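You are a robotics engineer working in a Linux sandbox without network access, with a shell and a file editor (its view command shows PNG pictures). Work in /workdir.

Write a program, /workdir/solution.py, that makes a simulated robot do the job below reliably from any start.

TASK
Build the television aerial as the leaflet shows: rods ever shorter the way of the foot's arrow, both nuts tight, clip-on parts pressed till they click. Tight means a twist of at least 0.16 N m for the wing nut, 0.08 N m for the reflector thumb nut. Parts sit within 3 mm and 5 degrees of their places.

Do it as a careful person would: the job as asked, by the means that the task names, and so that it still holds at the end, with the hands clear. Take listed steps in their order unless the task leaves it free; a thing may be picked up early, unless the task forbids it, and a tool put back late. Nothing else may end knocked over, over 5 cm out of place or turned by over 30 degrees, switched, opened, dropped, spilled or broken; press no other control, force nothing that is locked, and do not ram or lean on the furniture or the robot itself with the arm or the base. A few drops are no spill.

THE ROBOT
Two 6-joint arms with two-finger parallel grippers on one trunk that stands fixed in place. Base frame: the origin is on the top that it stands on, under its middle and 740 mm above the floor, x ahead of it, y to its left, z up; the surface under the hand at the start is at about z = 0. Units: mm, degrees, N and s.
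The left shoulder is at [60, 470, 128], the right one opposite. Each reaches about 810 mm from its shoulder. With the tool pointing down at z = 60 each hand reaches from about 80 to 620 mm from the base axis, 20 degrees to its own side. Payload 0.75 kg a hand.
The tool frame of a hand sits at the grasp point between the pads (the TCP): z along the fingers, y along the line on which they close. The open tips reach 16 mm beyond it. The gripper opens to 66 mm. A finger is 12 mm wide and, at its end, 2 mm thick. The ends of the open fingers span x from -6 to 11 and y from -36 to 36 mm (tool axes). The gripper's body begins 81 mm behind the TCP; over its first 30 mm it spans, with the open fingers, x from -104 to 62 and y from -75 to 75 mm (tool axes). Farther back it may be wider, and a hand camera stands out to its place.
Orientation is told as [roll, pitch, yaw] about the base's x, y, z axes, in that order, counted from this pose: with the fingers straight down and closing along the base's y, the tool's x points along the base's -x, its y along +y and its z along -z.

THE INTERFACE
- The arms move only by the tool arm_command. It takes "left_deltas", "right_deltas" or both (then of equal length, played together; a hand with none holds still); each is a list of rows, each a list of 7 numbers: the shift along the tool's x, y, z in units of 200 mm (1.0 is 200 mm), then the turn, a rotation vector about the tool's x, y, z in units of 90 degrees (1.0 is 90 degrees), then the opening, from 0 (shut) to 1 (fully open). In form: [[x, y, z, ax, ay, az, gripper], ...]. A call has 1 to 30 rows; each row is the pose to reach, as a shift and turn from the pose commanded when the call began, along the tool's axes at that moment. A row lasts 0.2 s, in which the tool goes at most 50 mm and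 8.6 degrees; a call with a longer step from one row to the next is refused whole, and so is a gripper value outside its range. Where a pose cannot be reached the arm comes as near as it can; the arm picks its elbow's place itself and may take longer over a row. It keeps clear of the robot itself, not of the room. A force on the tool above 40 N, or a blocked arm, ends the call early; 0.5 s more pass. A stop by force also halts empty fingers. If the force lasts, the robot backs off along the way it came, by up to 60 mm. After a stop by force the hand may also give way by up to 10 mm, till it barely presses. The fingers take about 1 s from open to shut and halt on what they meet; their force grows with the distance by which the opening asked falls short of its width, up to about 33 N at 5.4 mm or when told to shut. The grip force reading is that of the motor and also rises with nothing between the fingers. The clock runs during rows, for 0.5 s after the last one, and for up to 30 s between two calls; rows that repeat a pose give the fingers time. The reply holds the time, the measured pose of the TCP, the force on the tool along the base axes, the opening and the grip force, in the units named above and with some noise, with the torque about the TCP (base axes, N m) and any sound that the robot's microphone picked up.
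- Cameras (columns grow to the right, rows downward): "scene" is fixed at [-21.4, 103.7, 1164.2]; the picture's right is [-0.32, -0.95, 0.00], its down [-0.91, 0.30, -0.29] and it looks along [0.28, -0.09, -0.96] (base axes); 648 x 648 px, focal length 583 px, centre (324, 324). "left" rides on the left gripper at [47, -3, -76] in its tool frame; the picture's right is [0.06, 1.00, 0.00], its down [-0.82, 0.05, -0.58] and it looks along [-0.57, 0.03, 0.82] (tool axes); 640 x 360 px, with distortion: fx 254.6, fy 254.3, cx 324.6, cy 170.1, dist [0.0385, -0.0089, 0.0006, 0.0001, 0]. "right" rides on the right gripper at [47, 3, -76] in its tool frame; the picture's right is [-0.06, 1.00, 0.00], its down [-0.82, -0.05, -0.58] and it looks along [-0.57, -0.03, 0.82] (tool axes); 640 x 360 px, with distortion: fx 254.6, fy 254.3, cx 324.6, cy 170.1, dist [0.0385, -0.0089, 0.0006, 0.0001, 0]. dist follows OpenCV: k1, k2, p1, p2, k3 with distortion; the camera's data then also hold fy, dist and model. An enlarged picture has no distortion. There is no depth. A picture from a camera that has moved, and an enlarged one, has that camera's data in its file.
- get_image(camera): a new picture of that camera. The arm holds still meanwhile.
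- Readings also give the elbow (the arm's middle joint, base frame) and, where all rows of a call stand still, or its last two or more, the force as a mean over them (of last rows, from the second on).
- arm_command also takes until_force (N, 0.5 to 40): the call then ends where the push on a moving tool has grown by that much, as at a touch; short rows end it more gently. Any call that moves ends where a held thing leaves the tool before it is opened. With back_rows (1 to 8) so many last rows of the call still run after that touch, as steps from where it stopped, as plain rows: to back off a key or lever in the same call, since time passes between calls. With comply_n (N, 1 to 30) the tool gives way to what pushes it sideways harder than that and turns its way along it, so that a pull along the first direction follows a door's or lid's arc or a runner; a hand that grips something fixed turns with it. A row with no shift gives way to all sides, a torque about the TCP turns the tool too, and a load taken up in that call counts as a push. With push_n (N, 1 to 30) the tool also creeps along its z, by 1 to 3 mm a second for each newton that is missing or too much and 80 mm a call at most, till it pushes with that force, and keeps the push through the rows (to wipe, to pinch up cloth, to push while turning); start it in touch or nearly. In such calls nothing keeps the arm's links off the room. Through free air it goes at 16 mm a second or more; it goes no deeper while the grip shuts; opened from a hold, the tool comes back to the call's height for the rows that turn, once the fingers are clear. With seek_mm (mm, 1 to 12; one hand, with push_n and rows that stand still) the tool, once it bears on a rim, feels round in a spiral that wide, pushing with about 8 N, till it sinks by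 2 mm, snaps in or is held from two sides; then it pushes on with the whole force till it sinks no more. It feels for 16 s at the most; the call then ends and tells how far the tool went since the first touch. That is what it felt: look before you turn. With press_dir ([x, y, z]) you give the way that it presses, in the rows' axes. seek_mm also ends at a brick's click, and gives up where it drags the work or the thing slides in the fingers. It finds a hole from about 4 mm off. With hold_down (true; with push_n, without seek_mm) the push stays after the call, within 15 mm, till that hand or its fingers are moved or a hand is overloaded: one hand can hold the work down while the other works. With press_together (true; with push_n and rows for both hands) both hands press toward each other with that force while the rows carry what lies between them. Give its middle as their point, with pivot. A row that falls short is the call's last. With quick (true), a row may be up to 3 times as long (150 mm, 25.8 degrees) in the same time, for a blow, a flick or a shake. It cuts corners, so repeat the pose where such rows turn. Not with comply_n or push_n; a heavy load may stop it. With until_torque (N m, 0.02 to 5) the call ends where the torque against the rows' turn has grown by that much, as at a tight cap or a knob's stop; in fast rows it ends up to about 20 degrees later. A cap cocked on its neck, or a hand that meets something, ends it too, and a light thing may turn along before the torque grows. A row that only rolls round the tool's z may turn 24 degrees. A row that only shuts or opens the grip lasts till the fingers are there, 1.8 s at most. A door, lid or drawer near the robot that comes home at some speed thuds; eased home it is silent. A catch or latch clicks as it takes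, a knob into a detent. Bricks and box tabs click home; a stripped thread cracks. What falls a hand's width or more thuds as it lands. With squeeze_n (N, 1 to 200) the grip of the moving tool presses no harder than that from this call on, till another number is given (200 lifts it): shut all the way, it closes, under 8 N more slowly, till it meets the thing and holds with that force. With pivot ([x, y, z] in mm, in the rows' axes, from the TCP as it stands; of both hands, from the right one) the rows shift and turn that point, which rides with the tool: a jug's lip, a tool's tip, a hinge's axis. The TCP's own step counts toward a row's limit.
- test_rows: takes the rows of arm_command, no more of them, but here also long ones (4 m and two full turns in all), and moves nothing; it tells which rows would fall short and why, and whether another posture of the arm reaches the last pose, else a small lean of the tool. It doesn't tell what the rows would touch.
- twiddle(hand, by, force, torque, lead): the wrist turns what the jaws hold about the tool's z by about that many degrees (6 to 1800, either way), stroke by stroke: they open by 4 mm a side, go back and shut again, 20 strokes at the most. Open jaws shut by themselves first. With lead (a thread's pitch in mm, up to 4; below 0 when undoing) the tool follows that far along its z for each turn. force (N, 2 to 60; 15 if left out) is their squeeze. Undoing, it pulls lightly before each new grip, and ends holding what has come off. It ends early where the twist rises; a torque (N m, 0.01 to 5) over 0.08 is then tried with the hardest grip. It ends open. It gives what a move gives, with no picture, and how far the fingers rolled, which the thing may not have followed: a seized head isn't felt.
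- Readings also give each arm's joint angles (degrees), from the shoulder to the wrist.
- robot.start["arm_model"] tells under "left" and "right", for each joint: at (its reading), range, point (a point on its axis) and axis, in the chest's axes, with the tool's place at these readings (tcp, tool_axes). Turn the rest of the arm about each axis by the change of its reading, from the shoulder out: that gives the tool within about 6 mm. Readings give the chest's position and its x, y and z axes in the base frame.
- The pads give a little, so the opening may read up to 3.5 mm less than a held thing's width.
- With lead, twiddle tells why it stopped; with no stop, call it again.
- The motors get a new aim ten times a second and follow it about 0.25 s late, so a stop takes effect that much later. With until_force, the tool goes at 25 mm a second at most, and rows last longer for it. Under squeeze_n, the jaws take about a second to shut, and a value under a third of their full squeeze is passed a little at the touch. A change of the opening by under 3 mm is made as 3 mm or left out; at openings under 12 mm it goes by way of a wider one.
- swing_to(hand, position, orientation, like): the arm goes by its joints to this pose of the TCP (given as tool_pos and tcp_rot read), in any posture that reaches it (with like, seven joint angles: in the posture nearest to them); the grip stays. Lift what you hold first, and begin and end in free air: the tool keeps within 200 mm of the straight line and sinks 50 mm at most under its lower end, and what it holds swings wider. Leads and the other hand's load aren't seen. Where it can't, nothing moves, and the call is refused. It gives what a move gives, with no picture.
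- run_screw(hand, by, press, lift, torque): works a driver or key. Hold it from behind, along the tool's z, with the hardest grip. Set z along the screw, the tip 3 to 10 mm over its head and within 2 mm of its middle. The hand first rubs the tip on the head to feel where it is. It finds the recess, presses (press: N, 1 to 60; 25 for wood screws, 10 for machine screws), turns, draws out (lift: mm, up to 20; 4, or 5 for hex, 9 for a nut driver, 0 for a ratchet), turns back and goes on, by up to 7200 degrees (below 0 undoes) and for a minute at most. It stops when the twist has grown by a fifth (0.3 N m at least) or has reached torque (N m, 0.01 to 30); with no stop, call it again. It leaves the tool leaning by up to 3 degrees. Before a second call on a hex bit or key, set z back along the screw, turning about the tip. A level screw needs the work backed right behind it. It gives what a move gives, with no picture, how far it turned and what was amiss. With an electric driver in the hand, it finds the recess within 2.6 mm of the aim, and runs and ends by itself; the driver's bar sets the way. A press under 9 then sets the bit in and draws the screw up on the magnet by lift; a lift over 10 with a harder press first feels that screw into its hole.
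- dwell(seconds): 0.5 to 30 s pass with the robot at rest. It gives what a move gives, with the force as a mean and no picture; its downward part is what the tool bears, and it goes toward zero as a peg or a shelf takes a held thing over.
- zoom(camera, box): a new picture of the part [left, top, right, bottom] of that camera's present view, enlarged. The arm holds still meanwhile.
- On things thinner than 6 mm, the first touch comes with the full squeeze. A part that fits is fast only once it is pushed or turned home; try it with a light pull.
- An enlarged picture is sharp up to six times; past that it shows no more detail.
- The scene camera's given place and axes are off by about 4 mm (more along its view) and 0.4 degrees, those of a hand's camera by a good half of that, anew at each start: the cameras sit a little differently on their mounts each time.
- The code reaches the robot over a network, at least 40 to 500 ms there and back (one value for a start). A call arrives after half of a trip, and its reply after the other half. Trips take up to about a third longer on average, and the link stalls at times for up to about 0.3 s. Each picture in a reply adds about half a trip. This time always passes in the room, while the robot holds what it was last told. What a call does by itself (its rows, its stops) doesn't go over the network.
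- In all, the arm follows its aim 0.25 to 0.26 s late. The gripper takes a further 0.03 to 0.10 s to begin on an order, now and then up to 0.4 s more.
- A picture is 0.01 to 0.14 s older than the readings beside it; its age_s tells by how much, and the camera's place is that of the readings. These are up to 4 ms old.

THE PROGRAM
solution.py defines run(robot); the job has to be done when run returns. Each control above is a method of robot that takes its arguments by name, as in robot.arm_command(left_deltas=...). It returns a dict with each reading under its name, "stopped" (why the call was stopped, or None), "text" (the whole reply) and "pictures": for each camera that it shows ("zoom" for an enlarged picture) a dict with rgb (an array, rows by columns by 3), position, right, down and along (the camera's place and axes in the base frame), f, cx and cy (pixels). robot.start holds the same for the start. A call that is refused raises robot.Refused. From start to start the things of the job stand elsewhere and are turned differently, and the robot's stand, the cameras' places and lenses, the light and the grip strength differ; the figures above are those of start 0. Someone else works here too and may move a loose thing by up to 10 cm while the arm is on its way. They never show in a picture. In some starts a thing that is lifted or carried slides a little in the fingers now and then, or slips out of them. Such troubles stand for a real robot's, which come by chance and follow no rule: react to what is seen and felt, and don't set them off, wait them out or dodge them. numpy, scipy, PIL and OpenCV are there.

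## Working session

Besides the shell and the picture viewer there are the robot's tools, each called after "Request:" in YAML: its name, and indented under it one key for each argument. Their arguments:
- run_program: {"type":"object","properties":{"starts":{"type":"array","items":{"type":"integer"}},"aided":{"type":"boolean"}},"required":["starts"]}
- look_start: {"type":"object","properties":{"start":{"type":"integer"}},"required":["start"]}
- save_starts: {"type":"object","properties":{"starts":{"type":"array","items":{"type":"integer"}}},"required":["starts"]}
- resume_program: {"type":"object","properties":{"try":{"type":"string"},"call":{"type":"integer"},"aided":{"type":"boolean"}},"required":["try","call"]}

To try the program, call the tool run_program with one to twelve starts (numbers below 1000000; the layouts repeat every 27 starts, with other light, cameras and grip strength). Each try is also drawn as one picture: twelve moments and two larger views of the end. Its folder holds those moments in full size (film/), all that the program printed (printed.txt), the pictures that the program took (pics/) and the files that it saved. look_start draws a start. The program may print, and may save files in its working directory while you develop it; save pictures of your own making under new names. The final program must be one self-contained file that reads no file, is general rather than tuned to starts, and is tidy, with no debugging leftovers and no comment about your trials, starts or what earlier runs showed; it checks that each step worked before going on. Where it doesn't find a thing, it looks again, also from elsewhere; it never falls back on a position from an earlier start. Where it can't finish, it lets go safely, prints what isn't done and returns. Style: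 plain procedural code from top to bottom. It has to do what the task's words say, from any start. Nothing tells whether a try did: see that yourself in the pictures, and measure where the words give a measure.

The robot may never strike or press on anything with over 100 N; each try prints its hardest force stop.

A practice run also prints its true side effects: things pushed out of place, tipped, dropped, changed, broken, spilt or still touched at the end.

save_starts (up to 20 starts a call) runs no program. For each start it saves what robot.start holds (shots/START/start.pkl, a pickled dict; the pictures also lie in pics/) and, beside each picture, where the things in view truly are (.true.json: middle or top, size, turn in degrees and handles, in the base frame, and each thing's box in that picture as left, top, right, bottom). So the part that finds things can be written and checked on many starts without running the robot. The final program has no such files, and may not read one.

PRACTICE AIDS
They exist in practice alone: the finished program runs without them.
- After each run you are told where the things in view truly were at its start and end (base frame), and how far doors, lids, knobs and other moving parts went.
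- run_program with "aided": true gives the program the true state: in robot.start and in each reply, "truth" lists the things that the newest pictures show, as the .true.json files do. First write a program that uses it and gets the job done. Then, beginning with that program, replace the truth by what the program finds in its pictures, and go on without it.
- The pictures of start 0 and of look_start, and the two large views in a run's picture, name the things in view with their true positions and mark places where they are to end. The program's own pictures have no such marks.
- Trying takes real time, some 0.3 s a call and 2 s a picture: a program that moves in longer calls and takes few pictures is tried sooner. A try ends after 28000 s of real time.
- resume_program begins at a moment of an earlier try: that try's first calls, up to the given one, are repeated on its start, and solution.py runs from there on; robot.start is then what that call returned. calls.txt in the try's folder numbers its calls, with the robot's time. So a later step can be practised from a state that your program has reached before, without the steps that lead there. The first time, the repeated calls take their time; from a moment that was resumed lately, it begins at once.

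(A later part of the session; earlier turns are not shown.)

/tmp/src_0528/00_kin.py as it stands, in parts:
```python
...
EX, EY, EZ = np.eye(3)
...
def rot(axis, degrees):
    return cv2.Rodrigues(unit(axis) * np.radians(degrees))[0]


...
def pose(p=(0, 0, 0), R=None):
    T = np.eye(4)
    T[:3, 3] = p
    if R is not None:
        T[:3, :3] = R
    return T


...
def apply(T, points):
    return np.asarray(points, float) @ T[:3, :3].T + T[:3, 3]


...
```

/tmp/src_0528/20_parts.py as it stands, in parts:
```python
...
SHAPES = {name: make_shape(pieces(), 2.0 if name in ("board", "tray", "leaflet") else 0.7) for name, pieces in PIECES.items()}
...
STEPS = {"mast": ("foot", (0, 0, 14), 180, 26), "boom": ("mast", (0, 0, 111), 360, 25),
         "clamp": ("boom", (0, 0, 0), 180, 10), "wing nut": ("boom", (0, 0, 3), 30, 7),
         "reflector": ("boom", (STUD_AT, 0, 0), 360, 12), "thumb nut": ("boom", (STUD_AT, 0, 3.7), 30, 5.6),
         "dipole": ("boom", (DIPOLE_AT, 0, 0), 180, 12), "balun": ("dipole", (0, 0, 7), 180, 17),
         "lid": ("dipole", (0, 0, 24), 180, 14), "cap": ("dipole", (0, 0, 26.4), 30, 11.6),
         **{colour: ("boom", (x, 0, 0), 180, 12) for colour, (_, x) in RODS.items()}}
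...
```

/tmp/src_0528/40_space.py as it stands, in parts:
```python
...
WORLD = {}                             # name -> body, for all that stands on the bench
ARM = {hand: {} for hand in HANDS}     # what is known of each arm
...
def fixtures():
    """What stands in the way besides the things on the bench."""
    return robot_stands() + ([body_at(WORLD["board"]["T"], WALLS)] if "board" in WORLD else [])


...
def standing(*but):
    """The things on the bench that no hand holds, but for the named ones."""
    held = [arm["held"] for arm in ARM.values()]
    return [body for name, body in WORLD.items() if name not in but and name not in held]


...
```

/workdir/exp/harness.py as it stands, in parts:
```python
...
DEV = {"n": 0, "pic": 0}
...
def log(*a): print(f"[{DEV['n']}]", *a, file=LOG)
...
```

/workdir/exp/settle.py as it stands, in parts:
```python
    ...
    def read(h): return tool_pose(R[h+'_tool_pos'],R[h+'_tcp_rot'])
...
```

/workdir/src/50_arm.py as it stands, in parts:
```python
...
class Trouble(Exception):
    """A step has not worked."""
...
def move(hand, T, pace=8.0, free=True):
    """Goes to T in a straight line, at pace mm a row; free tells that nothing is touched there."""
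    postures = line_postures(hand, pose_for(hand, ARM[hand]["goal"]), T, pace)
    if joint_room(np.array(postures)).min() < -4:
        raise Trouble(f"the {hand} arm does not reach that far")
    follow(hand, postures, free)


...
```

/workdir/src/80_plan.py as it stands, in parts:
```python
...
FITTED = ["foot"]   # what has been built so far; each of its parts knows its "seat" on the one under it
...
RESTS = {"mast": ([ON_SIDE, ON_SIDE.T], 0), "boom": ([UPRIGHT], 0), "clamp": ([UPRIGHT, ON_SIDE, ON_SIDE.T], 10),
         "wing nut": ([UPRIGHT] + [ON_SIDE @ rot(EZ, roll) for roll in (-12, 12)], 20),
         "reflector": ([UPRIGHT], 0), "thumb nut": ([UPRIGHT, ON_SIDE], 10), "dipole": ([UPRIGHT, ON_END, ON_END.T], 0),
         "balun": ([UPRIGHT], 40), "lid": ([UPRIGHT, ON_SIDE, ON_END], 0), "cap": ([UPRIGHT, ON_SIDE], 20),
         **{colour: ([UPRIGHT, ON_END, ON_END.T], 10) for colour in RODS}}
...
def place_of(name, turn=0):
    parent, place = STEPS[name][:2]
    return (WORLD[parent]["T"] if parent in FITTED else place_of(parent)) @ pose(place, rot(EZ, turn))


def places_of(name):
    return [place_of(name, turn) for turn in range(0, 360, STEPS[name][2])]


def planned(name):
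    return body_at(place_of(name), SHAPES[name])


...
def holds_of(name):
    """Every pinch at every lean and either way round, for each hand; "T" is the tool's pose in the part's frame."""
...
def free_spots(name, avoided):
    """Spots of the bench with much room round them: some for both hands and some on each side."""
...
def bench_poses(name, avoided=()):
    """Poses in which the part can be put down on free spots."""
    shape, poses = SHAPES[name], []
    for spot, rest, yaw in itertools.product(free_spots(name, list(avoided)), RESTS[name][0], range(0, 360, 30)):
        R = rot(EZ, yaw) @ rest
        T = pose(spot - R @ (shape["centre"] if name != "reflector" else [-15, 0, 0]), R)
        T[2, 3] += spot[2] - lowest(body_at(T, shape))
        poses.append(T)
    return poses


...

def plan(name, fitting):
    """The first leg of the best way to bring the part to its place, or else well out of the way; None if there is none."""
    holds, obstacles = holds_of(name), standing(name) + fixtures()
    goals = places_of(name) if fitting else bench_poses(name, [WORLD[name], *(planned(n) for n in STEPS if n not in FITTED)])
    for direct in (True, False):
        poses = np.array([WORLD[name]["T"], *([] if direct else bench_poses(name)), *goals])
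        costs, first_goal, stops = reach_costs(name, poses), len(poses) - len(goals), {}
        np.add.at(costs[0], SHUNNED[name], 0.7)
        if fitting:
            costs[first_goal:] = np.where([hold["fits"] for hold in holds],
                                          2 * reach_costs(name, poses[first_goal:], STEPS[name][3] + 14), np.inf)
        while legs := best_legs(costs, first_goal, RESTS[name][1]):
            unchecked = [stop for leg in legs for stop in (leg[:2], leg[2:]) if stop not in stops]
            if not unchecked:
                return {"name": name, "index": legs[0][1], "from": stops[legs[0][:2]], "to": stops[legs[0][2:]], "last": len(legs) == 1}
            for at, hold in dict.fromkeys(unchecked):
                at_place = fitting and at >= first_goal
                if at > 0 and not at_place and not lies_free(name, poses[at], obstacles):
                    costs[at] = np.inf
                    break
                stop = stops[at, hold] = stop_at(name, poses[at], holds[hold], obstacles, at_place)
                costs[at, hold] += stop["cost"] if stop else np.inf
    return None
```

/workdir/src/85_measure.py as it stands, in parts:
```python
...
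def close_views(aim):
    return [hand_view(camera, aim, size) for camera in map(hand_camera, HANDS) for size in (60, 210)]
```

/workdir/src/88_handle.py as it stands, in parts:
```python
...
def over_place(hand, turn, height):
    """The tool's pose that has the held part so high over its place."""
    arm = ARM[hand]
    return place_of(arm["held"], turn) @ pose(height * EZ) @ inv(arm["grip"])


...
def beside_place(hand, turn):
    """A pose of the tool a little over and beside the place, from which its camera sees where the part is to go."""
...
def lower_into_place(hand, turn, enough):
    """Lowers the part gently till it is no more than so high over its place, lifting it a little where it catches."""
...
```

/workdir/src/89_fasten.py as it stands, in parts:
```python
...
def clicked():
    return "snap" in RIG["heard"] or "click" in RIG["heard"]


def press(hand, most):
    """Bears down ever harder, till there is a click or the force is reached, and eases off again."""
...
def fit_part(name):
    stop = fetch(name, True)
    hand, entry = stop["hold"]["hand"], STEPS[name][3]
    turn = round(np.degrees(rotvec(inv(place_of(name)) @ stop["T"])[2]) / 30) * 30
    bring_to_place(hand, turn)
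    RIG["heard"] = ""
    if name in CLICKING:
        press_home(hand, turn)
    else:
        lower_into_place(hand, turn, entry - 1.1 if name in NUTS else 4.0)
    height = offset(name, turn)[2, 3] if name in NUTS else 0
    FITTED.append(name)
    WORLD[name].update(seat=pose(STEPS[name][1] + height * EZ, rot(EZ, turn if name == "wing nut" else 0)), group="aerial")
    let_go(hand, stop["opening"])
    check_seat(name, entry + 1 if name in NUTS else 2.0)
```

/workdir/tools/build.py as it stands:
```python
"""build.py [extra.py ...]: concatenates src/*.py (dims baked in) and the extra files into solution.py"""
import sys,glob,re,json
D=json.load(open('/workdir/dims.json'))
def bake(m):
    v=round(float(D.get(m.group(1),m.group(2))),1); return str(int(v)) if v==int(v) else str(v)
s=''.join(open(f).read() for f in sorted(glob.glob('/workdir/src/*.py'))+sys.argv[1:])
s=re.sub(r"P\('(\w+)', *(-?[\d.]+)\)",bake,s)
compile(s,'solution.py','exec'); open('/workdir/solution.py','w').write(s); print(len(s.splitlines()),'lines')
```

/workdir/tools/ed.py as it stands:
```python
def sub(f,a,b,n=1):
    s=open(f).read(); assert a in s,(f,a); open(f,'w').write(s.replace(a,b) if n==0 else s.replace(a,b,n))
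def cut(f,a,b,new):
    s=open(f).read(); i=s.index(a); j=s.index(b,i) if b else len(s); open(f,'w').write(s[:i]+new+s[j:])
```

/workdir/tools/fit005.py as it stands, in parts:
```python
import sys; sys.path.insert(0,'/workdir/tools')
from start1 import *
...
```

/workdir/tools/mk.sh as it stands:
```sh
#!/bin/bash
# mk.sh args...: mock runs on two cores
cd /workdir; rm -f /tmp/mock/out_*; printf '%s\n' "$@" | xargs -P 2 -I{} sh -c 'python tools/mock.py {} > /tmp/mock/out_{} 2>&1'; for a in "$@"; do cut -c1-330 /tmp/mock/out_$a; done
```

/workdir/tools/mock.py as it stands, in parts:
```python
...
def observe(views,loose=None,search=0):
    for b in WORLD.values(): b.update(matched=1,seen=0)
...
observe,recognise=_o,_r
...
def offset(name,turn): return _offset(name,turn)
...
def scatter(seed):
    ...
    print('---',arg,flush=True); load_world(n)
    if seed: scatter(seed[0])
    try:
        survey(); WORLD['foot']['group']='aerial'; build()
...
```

```bash
cd /workdir && python - <<'EOF'
import sys; sys.path.insert(0,'/workdir/tools')
from ed import *
f='/workdir/src/80_plan.py'
sub(f,'''def plan(name, fitting):
    """The first leg of the best way to bring the part to its place, or else well out of the way; None if there is none."""
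    holds, obstacles = holds_of(name), standing(name) + fixtures()
    goals = places_of(name) if fitting else bench_poses(name, [WORLD[name], *(planned(n) for n in STEPS if n not in FITTED)])
''','''def first_leg(name, goals, fitting):
    """The first leg of the best way to bring the part to one of the goals, by way of the bench if need be; or None."""
    holds, obstacles = holds_of(name), standing(name) + fixtures()
''')
s=open(f).read()+'''

def plan(name, fitting):
    """The first leg of the way to the part's place, or else to a spot well out of the way; or None."""
    if not fitting:
        return first_leg(name, bench_poses(name, [WORLD[name], *(planned(n) for n in STEPS if n not in FITTED)]), False)
    leg = first_leg(name, places_of(name), True)
    if leg is None and name == "boom" and "seat" not in WORLD[name]:
        # A boom on its side may have to be laid on the mast the wrong way round, to be taken from above there.
        return first_leg(name, [place_of(name, 180)], True)
    return leg
'''
open(f,'w').write(s)
sub('src/89_fasten.py','rot(EZ, turn if name == "wing nut" else 0)','rot(EZ, turn if name in ("boom", "wing nut") else 0)')
sub('tools/mock.py',"    if seed: scatter(seed[0])\n","    if seed and seed[0]: scatter(seed[0])\n    elif seed: WORLD['boom']['T']=WORLD['boom']['T']@pose(-7.5*EZ,rot(EX,180))@pose(7.5*EZ)\n")
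EOF
time tools/mk.sh 0 2 2:0 4 5 7 9 11 14 16
```

```text
--- 0
calls 686 cpu 63 picks 20 aside ['lid'] nowhere [] explored 0 hits {}
--- 2
[431] cap: there is no way to take the cap
[437] cap: there is no way to take the cap
[441] cap: there is no way to take the cap
[445] cap: there is no way to take the cap
given up after lid
calls 445 cpu 66 picks 12 aside [] nowhere [] explored 1 hits {}
--- 2:0
[77] boom: the boom does not sit in its place
[463] cap: there is no way to take the cap
[469] cap: there is no way to take the cap
[473] cap: there is no way to take the cap
given up after lid
calls 473 cpu 63 picks 13 aside [] nowhere [] explored 1 hits {}
--- 4
calls 691 cpu 61 picks 20 aside [] nowhere [] explored 0 hits {}
--- 5
calls 765 cpu 72 picks 23 aside ['green', 'white'] nowhere [] explored 0 hits {}
--- 7
calls 794 cpu 82 picks 23 aside ['yellow', 'green', 'blue', 'white'] nowhere [] explored 0 hits {}
--- 9
calls 719 cpu 69 picks 21 aside [] nowhere [] explored 2 hits {}
--- 11
Traceback (most recent call last):
  File "/workdir/src/85_measure.py", line 123, in search
    look_for([dict(scene_view(), area=(BENCH.min(0), BENCH.max(0)))], [name])
                   ~~~~~~~~~~^^
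  File "/workdir/src/60_look.py", line 15, in scene_view
    whole, side = SCENE["picture"], 648 // scale
                  ~~~~~^^^^^^^^^^^
KeyError: 'picture'
Traceback (most recent call last):
  File "/workdir/src/85_measure.py", line 123, in search
    look_for([dict(scene_view(), area=(BENCH.min(0), BENCH.max(0)))], [name])
                   ~~~~~~~~~~^^
  File "/workdir/src/60_look.py", line 15, in scene_view
    whole, side = SCENE["picture"], 648 // scale
                  ~~~~~^^^^^^^^^^^
KeyError: 'picture'
Traceback (most recent call last):
  File "/workdir/src/85_measure.py", line 123, in search
    look_for([dict(scene_view(), area=(BENCH.min(0), BENCH.max(0)))], [name])
                   ~~~~~~~~~~^^
  File "/workdir/src/60_look.py", line 15, in scene_view
    whole, side = SCENE["picture"], 648 // scale
                  ~~~~~^^^^^^^^^^^
KeyError: 'picture'
Traceback (most recent call last):
  File "/workdir/src/85_measure.py", line 123, in search
    look_for([dict(scene_view(), area=(BENCH.min(0), BENCH.max(0)))], [name])
                   ~~~~~~~~~~^^
  File "/workdir/src/60_look.py", line 15, in scene_view
    whole, side = SCENE["picture"], 648 // scale
                  ~~~~~^^^^^^^^^^^
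KeyError: 'picture'
[99] clamp: 'picture'
[99] clamp: 'picture'
[99] clamp: 'picture'
[99] clamp: 'picture'
given up after boom
calls 99 cpu 8 picks 3 aside [] nowhere [] explored 0 hits {}
--- 14
calls 730 cpu 69 picks 22 aside ['orange', 'lid'] nowhere [] explored 2 hits {}
--- 16
calls 686 cpu 60 picks 20 aside [] nowhere [] explored 0 hits {}
real	5m28.276s
user	10m2.585s
sys	0m10.248s
```

```bash
cd /workdir && python - <<'EOF'
import sys; sys.path.insert(0,'/workdir/tools')
from ed import *
f='/workdir/src/80_plan.py'
sub(f,'''    """Poses in which the part can be put down on free spots."""
    shape, poses = SHAPES[name], []
    for spot, rest, yaw in itertools.product(free_spots(name, list(avoided)), RESTS[name][0], range(0, 360, 30)):''','''    """Poses in which the part can be put down on free spots; one way is that in which it lies now."""
    shape, rests, now, poses = SHAPES[name], RESTS[name][0], WORLD[name]["T"][:3, :3], []
    rests = rests + [now] * all(rest[2] @ now[2] < 0.97 for rest in rests)
    for spot, rest, yaw in itertools.product(free_spots(name, list(avoided)), rests, range(0, 360, 30)):''')
EOF
python tools/mock.py 2 | cut -c1-300; grep -h "< plan" /tmp/mock/log2.txt /tmp/mock/log7.txt | cut -c1-200 | sed -n '2,3p;12,18p;33,45p'; cat > exp/x1.py <<'EOF'


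def press_home(hand, turn):
    name = ARM[hand]["held"]
    for most in (30, 34, 34):
        lower_into_place(hand, turn, 4.0)
        press(hand, most)
        if clicked():
            return
        observe(close_views(apply(place_of(name), STEPS[name][3] * EZ)), search=3)
        log("NOCLICK", name)
        if offset(name, turn)[2, 3] < 0.7 and name in ("balun", "lid", "cap"): return
        move(hand, over_place(hand, turn, STEPS[name][3] + 14), 3.0)
        move(hand, beside_place(hand, turn), 4.0)
    raise Trouble(f"the {name} does not click")
DEV["most"] = 5
EOF
python tools/build.py exp/harness.py exp/x1.py; ls resume.txt
```

```text
--- 2
calls 758 cpu 87 picks 23 aside [] nowhere [] explored 1 hits {}
[43] < plan leg(left w15/20 at [153. -45.   8.] lean 2 up -0.0 out 40 q39 -> left w15/27 at [370.  30. 133.] lean 90 up 1.0 out 1 q14 last True)
[82] < plan leg(right w22/34 at [  99. -283.    8.] lean 20 up 1.0 out 40 q28 -> right w22/34 at [370.  30. 133.] lean 20 up 1.0 out 1 q30 last True)
[395] < plan leg(left w49.1/61 at [317. 285.  16.] lean 10 up 1.0 out 40 q33 -> left w49.1/61 at [369. 150. 157.] lean 10 up 1.0 out 1 q30 last True)
[431] < plan leg(left w16/28 at [267. 255.  25.] lean 30 up -1.0 out 40 q22 -> left w16/28 at [200.  -0.  25.] lean 30 up -1.0 out 40 q28 last False)
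[453] < plan leg(right w16/28 at [200.  -0.  25.] lean 50 up -1.0 out 40 q34 -> right w16/28 at [196. -53.  16.] lean 40 up 0.0 out 40 q21 last False)
[474] < plan leg(right w16/28 at [196. -53.  16.] lean 50 up 0.0 out 40 q37 -> right w16/28 at [200.   0.   8.] lean 40 up 1.0 out 40 q32 last False)
[495] < plan leg(left w16/28 at [200.   0.   8.] lean 0 up 1.0 out 40 q35 -> left w16/28 at [369. 150. 159.] lean 0 up 1.0 out 1 q38 last True)
[529] < plan leg(right w21.9/34 at [ 229. -335.   15.] lean 29 up 0.0 out 40 q34 -> right w21.9/34 at [200.   0.  20.] lean 50 up 1.0 out 40 q32 last False)
[550] < plan leg(left w14/26 at [200.   0.  20.] lean 0 up 1.0 out 40 q35 -> left w14/26 at [369.  85. 133.] lean 0 up 1.0 out 1 q38 last True)
[344] < plan leg(left w43.1/55 at [334. 157.  16.] lean 19 up 1.0 out 55 q30 -> left w43.1/55 at [372.  47. 157.] lean 20 up 1.0 out 1 q42 last True)
[379] < plan leg(left w16/28 at [551. 210.   0.] lean 0 up 1.0 out 40 q19 -> left w16/28 at [372.  47. 159.] lean 0 up 1.0 out 1 q22 last True)
[418] < plan leg(right w14/26 at [ 394. -504.   20.] lean 1 up 1.0 out 40 q43 -> right w14/26 at [140.  15.  12.] lean 0 up 1.0 out 40 q30 last True)
[450] < plan leg(right w14/26 at [ 393. -398.   20.] lean 1 up 1.0 out 40 q44 -> right w14/26 at [215.   0.  20.] lean 0 up 1.0 out 40 q33 last True)
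[483] < plan leg(right w14/26 at [ 394. -469.   20.] lean 1 up 1.0 out 40 q43 -> right w14/26 at [110. -75.  12.] lean 0 up 1.0 out 40 q28 last True)
[513] < plan leg(right w14/26 at [ 393. -363.   21.] lean 10 up 1.0 out 40 q54 -> right w14/26 at [110. -15.  12.] lean 10 up 1.0 out 40 q34 last True)
[538] < plan leg(right w21.9/34 at [ 364. -431.   15.] lean 38 up 0.0 out 40 q33 -> right w21.9/34 at [ 215. -240.   20.] lean 50 up 1.0 out 40 q20 last False)
[559] < plan leg(right w14/26 at [ 215. -240.   20.] lean 10 up 1.0 out 40 q25 -> right w14/26 at [373. -18. 133.] lean 10 up 1.0 out 1 q29 last True)
[593] < plan leg(right w14/26 at [ 393. -328.   21.] lean 10 up 1.0 out 56 q52 -> right w14/26 at [ 373. -117.  133.] lean 10 up 1.0 out 1 q46 last True)
[626] < plan leg(right w14/26 at [140.  15.  12.] lean 0 up 1.0 out 40 q30 -> right w14/26 at [ 373. -157.  133.] lean 0 up 1.0 out 1 q37 last True)
[664] < plan leg(right w14/26 at [215.   0.  20.] lean 30 up 1.0 out 52 q19 -> right w14/26 at [200.   0.  20.] lean 30 up 1.0 out 40 q36 last False)
[686] < plan leg(right w14/26 at [200.   0.  20.] lean 0 up 1.0 out 40 q35 -> right w14/26 at [ 373. -197.  133.] lean 0 up 1.0 out 1 q45 last True)
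[726] < plan leg(right w14/26 at [110. -75.  12.] lean 0 up 1.0 out 40 q28 -> right w14/26 at [ 374. -237.  133.] lean 0 up 1.0 out 1 q29 last True)
2646 linesls: cannot access 'resume.txt': No such file or directory
```

Request:
run_program:
  starts: [0,1,2,5,7,14]

```text
start 0: the program ran to its end; ended at 1900 s after 1199 calls; force stops 0; side effects: aerial boot is still touched; picture: runs/034_start0/film.png
truly, at the start (base frame, mm): aerial boom middle [103.0, -77.0, 12.0], turned -95.0 degrees; boom clamp middle [158.0, -344.0, 10.0], turned 174.0 degrees; reflector grid middle [411.0, 456.0, 58.0], turned 97.0 degrees; balun board middle [400.0, 285.0, 24.0], turned -90.0 degrees; aerial mast middle [151.0, 312.0, 15.0], turned 7.0 degrees; wing nut middle [229.0, -373.0, 15.0], turned 19.0 degrees; red aerial rod middle [385.0, -330.0, 21.0], turned -90.0 degrees; orange aerial rod middle [385.0, -225.0, 21.0], turned -90.0 degrees; yellow aerial rod middle [385.0, -400.0, 21.0], turned -90.0 degrees; green aerial rod middle [385.0, -295.0, 21.0], turned -90.0 degrees; blue aerial rod middle [385.0, -365.0, 21.0], turned -90.0 degrees; white aerial rod middle [385.0, -260.0, 21.0], turned -90.0 degrees; reflector thumb nut middle [177.0, -306.0, 15.0], turned -132.0 degrees; dipole loop middle [360.0, 350.0, 26.0], turned -90.0 degrees; grey dipole lid middle [298.0, 257.0, 13.0], turned -127.0 degrees; red dust cap middle [469.0, 307.0, 17.0], turned 77.0 degrees
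truly, at the end (base frame, mm): aerial boom middle [365.0, 30.0, 130.0], turned -90.0 degrees; boom clamp middle [365.0, 29.0, 131.0], turned 90.0 degrees; reflector grid middle [364.0, 215.0, 171.0], turned -90.0 degrees; balun board middle [365.0, 150.0, 156.0], turned 90.0 degrees; aerial mast middle [365.0, 30.0, 83.0], turned 90.0 degrees; wing nut middle [365.0, 30.0, 145.0], turned 96.0 degrees; red aerial rod middle [385.0, -330.0, 21.0], turned -90.0 degrees; orange aerial rod middle [385.0, -225.0, 21.0], turned -90.0 degrees; yellow aerial rod middle [385.0, -400.0, 21.0], turned -90.0 degrees; green aerial rod middle [385.0, -295.0, 21.0], turned -90.0 degrees; blue aerial rod middle [385.0, -365.0, 21.0], turned -90.0 degrees; white aerial rod middle [385.0, -260.0, 21.0], turned -90.0 degrees; reflector thumb nut middle [364.0, 200.0, 143.0], turned -11.0 degrees; dipole loop middle [364.0, 150.0, 139.0], turned 90.0 degrees; grey dipole lid middle [364.0, 150.0, 155.0], turned -90.0 degrees; red dust cap middle [472.0, 306.0, 17.0], turned 91.0 degrees
[84] mast: the left arm was stopped: stopped in row 13 (left hand): the held thing left the tool; the commanded pose is now the measured one
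[140] mast: the mast is not to be made out in the fingers
[1123] cap: the cap is not in the fingers
[1150] cap: the cap is not in the fingers
[1175] cap: the cap is not in the fingers
[1199] cap: the cap is not in the fingers
given up after lid
calls 1199 cpu 148

start 1: the program ran to its end; ended at 1647 s after 888 calls; force stops 0; side effects: none; picture: runs/034_start1/film.png
truly, at the start (base frame, mm): aerial boom middle [205.0, 20.0, 20.0], turned -90.0 degrees; boom clamp middle [113.0, -293.0, 6.0], turned -138.0 degrees; reflector grid middle [388.0, 418.0, 58.0], turned -86.0 degrees; balun board middle [400.0, 285.0, 24.0], turned -90.0 degrees; aerial mast middle [168.0, 307.0, 18.0], turned 142.0 degrees; wing nut middle [213.0, -397.0, 15.0], turned 169.0 degrees; red aerial rod middle [385.0, -330.0, 21.0], turned -90.0 degrees; orange aerial rod middle [385.0, -225.0, 21.0], turned -90.0 degrees; yellow aerial rod middle [385.0, -400.0, 21.0], turned -90.0 degrees; green aerial rod middle [385.0, -295.0, 21.0], turned -90.0 degrees; blue aerial rod middle [385.0, -365.0, 21.0], turned -90.0 degrees; white aerial rod middle [385.0, -260.0, 21.0], turned -90.0 degrees; reflector thumb nut middle [273.0, -269.0, 15.0], turned 37.0 degrees; dipole loop middle [360.0, 350.0, 26.0], turned -90.0 degrees; grey dipole lid middle [315.0, 285.0, 13.0], turned -90.0 degrees; aerial foot middle [365.0, 30.0, 28.0], turned -90.0 degrees
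truly, at the end (base frame, mm): aerial boom middle [374.0, 32.0, 130.0], turned -95.0 degrees; boom clamp middle [374.0, 32.0, 131.0], turned 85.0 degrees; reflector grid middle [388.0, 418.0, 58.0], turned -86.0 degrees; balun board middle [400.0, 285.0, 24.0], turned -90.0 degrees; aerial mast middle [374.0, 32.0, 83.0], turned 85.0 degrees; wing nut middle [374.0, 32.0, 146.0], turned -55.0 degrees; red aerial rod middle [385.0, -330.0, 21.0], turned -90.0 degrees; orange aerial rod middle [385.0, -225.0, 21.0], turned -90.0 degrees; yellow aerial rod middle [385.0, -400.0, 21.0], turned -90.0 degrees; green aerial rod middle [385.0, -295.0, 21.0], turned -90.0 degrees; blue aerial rod middle [385.0, -365.0, 21.0], turned -90.0 degrees; white aerial rod middle [385.0, -260.0, 21.0], turned -90.0 degrees; reflector thumb nut middle [273.0, -269.0, 15.0], turned 37.0 degrees; dipole loop middle [360.0, 350.0, 26.0], turned -90.0 degrees; grey dipole lid middle [315.0, 285.0, 13.0], turned -90.0 degrees; red dust cap middle [508.0, 296.0, 17.0], turned -93.0 degrees
[142] boom: the left arm has no free way
[410] wing nut: the wing nut does not sit in its place
[604] wing nut: the wing nut is not to be found
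[672] wing nut: the wing nut is not to be found
[819] wing nut: the wing nut is not to be found
[888] wing nut: the wing nut is not to be found
given up after clamp
calls 888 cpu 184

start 2: the program ran to its end; ended at 1757 s after 1062 calls; force stops 0; side effects: aerial boot is still touched; picture: runs/034_start2/film.png
truly, at the start (base frame, mm): aerial boom middle [151.0, -44.0, 8.0], turned 91.0 degrees; boom clamp middle [94.0, -282.0, 6.0], turned -83.0 degrees; reflector grid middle [360.0, 425.0, 58.0], turned -90.0 degrees; balun board middle [448.0, 264.0, 24.0], turned -107.0 degrees; aerial mast middle [146.0, 306.0, 16.0], turned -72.0 degrees; wing nut middle [261.0, -278.0, 15.0], turned 120.0 degrees; red aerial rod middle [224.0, -334.0, 15.0], turned -5.0 degrees; orange aerial rod middle [385.0, -225.0, 21.0], turned -90.0 degrees; yellow aerial rod middle [385.0, -400.0, 21.0], turned -90.0 degrees; green aerial rod middle [385.0, -295.0, 21.0], turned -90.0 degrees; blue aerial rod middle [385.0, -365.0, 21.0], turned -90.0 degrees; white aerial rod middle [385.0, -260.0, 21.0], turned -90.0 degrees; reflector thumb nut middle [157.0, -326.0, 7.0], turned -94.0 degrees; dipole loop middle [360.0, 350.0, 26.0], turned -90.0 degrees; grey dipole lid middle [315.0, 285.0, 13.0], turned -90.0 degrees; red dust cap middle [265.0, 255.0, 17.0], turned -2.0 degrees
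truly, at the end (base frame, mm): aerial boom middle [365.0, 30.0, 130.0], turned -90.0 degrees; boom clamp middle [365.0, 30.0, 131.0], turned 90.0 degrees; reflector grid middle [365.0, 215.0, 171.0], turned -89.0 degrees; aerial mast middle [365.0, 30.0, 83.0], turned 90.0 degrees; wing nut middle [365.0, 30.0, 145.0], turned 141.0 degrees; red aerial rod middle [224.0, -334.0, 15.0], turned -5.0 degrees; orange aerial rod middle [385.0, -225.0, 21.0], turned -90.0 degrees; yellow aerial rod middle [385.0, -400.0, 21.0], turned -90.0 degrees; green aerial rod middle [385.0, -295.0, 21.0], turned -90.0 degrees; blue aerial rod middle [385.0, -365.0, 21.0], turned -90.0 degrees; white aerial rod middle [385.0, -260.0, 21.0], turned -90.0 degrees; reflector thumb nut middle [365.0, 200.0, 143.0], turned 154.0 degrees; dipole loop middle [365.0, 150.0, 139.0], turned 90.0 degrees; grey dipole lid middle [365.0, 150.0, 155.0], turned 90.0 degrees; red dust cap middle [213.0, 248.0, 17.0], turned -19.0 degrees; white lead plug middle [246.0, -493.0, 13.0], turned 0.0 degrees
[95] boom: there is no way to take the boom
[964] cap: the cap is not in the fingers
[990] cap: the cap is not in the fingers
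[1013] cap: the cap does not lie as it did
[1036] cap: the cap is not in the fingers
[1062] cap: the cap is not in the fingers
given up after lid
calls 1062 cpu 149

start 5: the program ran to its end; ended at 1719 s after 1282 calls; force stops 0; side effects: none; picture: runs/034_start5/film.png
truly, at the start (base frame, mm): aerial boom middle [205.0, -80.0, 20.0], turned -90.0 degrees; boom clamp middle [81.0, -340.0, 6.0], turned 118.0 degrees; reflector grid middle [360.0, 325.0, 58.0], turned -90.0 degrees; balun board middle [408.0, 170.0, 24.0], turned -133.0 degrees; aerial mast middle [194.0, 261.0, 19.0], turned -31.0 degrees; wing nut middle [237.0, -383.0, 15.0], turned -171.0 degrees; red aerial rod middle [385.0, -430.0, 21.0], turned -90.0 degrees; orange aerial rod middle [424.0, -325.0, 15.0], turned -6.0 degrees; yellow aerial rod middle [491.0, -527.0, 12.0], turned -87.0 degrees; green aerial rod middle [385.0, -395.0, 21.0], turned -90.0 degrees; blue aerial rod middle [385.0, -465.0, 21.0], turned -90.0 degrees; white aerial rod middle [385.0, -360.0, 21.0], turned -90.0 degrees; reflector thumb nut middle [177.0, -370.0, 15.0], turned -180.0 degrees; dipole loop middle [360.0, 250.0, 26.0], turned -90.0 degrees; grey dipole lid middle [315.0, 185.0, 13.0], turned -90.0 degrees; red dust cap middle [486.0, 181.0, 17.0], turned -77.0 degrees
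truly, at the end (base frame, mm): aerial boom middle [366.0, -70.0, 130.0], turned -89.0 degrees; boom clamp middle [366.0, -70.0, 131.0], turned 91.0 degrees; reflector grid middle [364.0, 115.0, 171.0], turned -90.0 degrees; balun board middle [405.0, 114.0, 24.0], turned -136.0 degrees; aerial mast middle [365.0, -70.0, 83.0], turned 91.0 degrees; wing nut middle [365.0, -70.0, 145.0], turned -85.0 degrees; red aerial rod middle [385.0, -430.0, 21.0], turned -90.0 degrees; orange aerial rod middle [424.0, -325.0, 15.0], turned -6.0 degrees; yellow aerial rod middle [491.0, -527.0, 12.0], turned -87.0 degrees; green aerial rod middle [385.0, -395.0, 21.0], turned -90.0 degrees; blue aerial rod middle [385.0, -465.0, 21.0], turned -90.0 degrees; white aerial rod middle [385.0, -360.0, 21.0], turned -90.0 degrees; reflector thumb nut middle [364.0, 100.0, 143.0], turned 163.0 degrees; dipole loop middle [365.0, 50.0, 139.0], turned 91.0 degrees; grey dipole lid middle [315.0, 185.0, 13.0], turned -90.0 degrees; red dust cap middle [486.0, 181.0, 17.0], turned -77.0 degrees
[843] balun: the balun does not lie as it did
[936] balun: there is no way to take the balun
[1024] balun: there is no way to take the balun
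[1111] balun: there is no way to take the balun
[1197] balun: there is no way to take the balun
[1282] balun: there is no way to take the balun
given up after dipole
calls 1282 cpu 154

start 7: the program ran to its end; ended at 1948 s after 1044 calls; force stops 0; side effects: aerial reflector is still touched; picture: runs/034_start7/film.png
truly, at the start (base frame, mm): aerial boom middle [233.0, -122.0, 20.0], turned 95.0 degrees; boom clamp middle [135.0, -308.0, 6.0], turned -51.0 degrees; reflector grid middle [360.0, 325.0, 58.0], turned -90.0 degrees; balun board middle [415.0, 175.0, 24.0], turned 105.0 degrees; aerial mast middle [202.0, 292.0, 19.0], turned -101.0 degrees; wing nut middle [249.0, -374.0, 15.0], turned 38.0 degrees; red aerial rod middle [356.0, -427.0, 15.0], turned -5.0 degrees; orange aerial rod middle [385.0, -325.0, 21.0], turned -90.0 degrees; yellow aerial rod middle [385.0, -500.0, 21.0], turned -90.0 degrees; green aerial rod middle [385.0, -395.0, 21.0], turned -90.0 degrees; blue aerial rod middle [385.0, -465.0, 21.0], turned -90.0 degrees; white aerial rod middle [385.0, -360.0, 21.0], turned -90.0 degrees; reflector thumb nut middle [194.0, -372.0, 15.0], turned -76.0 degrees; dipole loop middle [387.0, 245.0, 26.0], turned -82.0 degrees; grey dipole lid middle [328.0, 160.0, 13.0], turned 8.0 degrees; aerial foot middle [365.0, -70.0, 28.0], turned -90.0 degrees
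truly, at the end (base frame, mm): aerial boom middle [365.0, -70.0, 130.0], turned -90.0 degrees; boom clamp middle [365.0, -70.0, 131.0], turned 90.0 degrees; reflector grid middle [364.0, 115.0, 171.0], turned -89.0 degrees; balun board middle [364.0, 50.0, 156.0], turned 90.0 degrees; aerial mast middle [365.0, -70.0, 83.0], turned 90.0 degrees; wing nut middle [365.0, -70.0, 145.0], turned 55.0 degrees; red aerial rod middle [356.0, -427.0, 15.0], turned -5.0 degrees; orange aerial rod middle [385.0, -325.0, 21.0], turned -90.0 degrees; yellow aerial rod middle [385.0, -500.0, 21.0], turned -90.0 degrees; green aerial rod middle [385.0, -395.0, 21.0], turned -90.0 degrees; blue aerial rod middle [385.0, -465.0, 21.0], turned -90.0 degrees; white aerial rod middle [385.0, -360.0, 21.0], turned -90.0 degrees; reflector thumb nut middle [364.0, 100.0, 144.0], turned -31.0 degrees; dipole loop middle [365.0, 50.0, 139.0], turned 90.0 degrees; grey dipole lid middle [365.0, 50.0, 156.0], turned 91.0 degrees; red dust cap middle [549.0, 212.0, 9.0], turned 117.0 degrees
[910] cap: the cap is not in the fingers
[932] cap: the cap is not in the fingers
[954] cap: the cap is not in the fingers
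[975] cap: the cap is not in the fingers
[1006] cap: the cap is not in the fingers
[1044] cap: the fingers do not get to the cap
given up after lid
calls 1044 cpu 115

start 14: the program ran to its end; ended at 2088 s after 1125 calls; force stops 0; side effects: aerial boot is still touched; picture: runs/034_start14/film.png
truly, at the start (base frame, mm): aerial boom middle [205.0, -80.0, 20.0], turned -90.0 degrees; boom clamp middle [220.0, -527.0, 11.0], turned 89.0 degrees; reflector grid middle [403.0, 315.0, 58.0], turned -87.0 degrees; balun board middle [519.0, 187.0, 21.0], turned 136.0 degrees; aerial mast middle [149.0, 237.0, 16.0], turned 52.0 degrees; wing nut middle [266.0, -479.0, 15.0], turned -16.0 degrees; red aerial rod middle [385.0, -430.0, 21.0], turned -90.0 degrees; orange aerial rod middle [385.0, -325.0, 21.0], turned -90.0 degrees; yellow aerial rod middle [385.0, -500.0, 21.0], turned -90.0 degrees; green aerial rod middle [385.0, -395.0, 21.0], turned -90.0 degrees; blue aerial rod middle [385.0, -465.0, 21.0], turned -90.0 degrees; white aerial rod middle [385.0, -360.0, 21.0], turned -90.0 degrees; reflector thumb nut middle [187.0, -424.0, 15.0], turned -106.0 degrees; dipole loop middle [360.0, 250.0, 26.0], turned -90.0 degrees; grey dipole lid middle [326.0, 167.0, 13.0], turned -54.0 degrees; red dust cap middle [415.0, 152.0, 17.0], turned 142.0 degrees
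truly, at the end (base frame, mm): aerial boom middle [364.0, -70.0, 130.0], turned -89.0 degrees; reflector grid middle [361.0, 114.0, 171.0], turned -89.0 degrees; balun board middle [361.0, 50.0, 156.0], turned 91.0 degrees; red aerial rod middle [385.0, -430.0, 21.0], turned -90.0 degrees; orange aerial rod middle [385.0, -325.0, 21.0], turned -90.0 degrees; yellow aerial rod middle [385.0, -500.0, 21.0], turned -90.0 degrees; green aerial rod middle [385.0, -395.0, 21.0], turned -90.0 degrees; blue aerial rod middle [385.0, -465.0, 21.0], turned -90.0 degrees; white aerial rod middle [385.0, -360.0, 21.0], turned -90.0 degrees; reflector thumb nut middle [361.0, 100.0, 143.0], turned -113.0 degrees; dipole loop middle [362.0, 50.0, 139.0], turned 91.0 degrees; grey dipole lid middle [362.0, 50.0, 155.0], turned 91.0 degrees; red dust cap middle [416.0, 150.0, 17.0], turned 150.0 degrees; aerial foot middle [364.0, -70.0, 28.0], turned -90.0 degrees; kit board middle [340.0, -70.0, 10.0], turned -90.0 degrees; white lead plug middle [246.0, -593.0, 13.0], turned 0.0 degrees
[125] boom: there is no way to take the orange
[997] cap: the cap is not in the fingers
[1025] cap: the cap is not in the fingers
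[1056] cap: the cap is not in the fingers
[1093] cap: the cap is not in the fingers
[1125] cap: the cap is not in the fingers
given up after lid
calls 1125 cpu 151
```

```bash
cd /workdir; ls; wc -l src/*.py exp/harness.py exp/x1.py; ls runs | tail -8; cat tools/lg.sh
```

```text
cal005.pkl
dims.json
exp
pics
runs
shots
solution.py
src
start0
tools
worlds
   125 src/00_kin.py
    98 src/10_solids.py
   158 src/20_parts.py
   223 src/30_vision.py
    93 src/40_space.py
   330 src/50_arm.py
   102 src/60_look.py
   312 src/70_find.py
   149 src/75_survey.py
   267 src/80_plan.py
   182 src/85_measure.py
   193 src/88_handle.py
   196 src/89_fasten.py
    74 src/90_job.py
   128 exp/harness.py
    16 exp/x1.py
  2646 total
032_start1
033_start1
034_start0
034_start1
034_start14
034_start2
034_start5
034_start7
#!/bin/bash
# lg.sh run from [to]: compact log
awk -v a=${2:-0} -v b=${3:-999999} '{ if (match($0,/^\[[0-9]+\]/)) n=substr($0,2,RLENGTH-2)+0; if (n>=a && n<=b) print }' /workdir/runs/$1/log.txt | grep -v "test_rows" | sed -E 's/(board|leaflet|tray):[0-9.x]+ //g; s/ +/ /g' | cut -c1-${W:-170}
```

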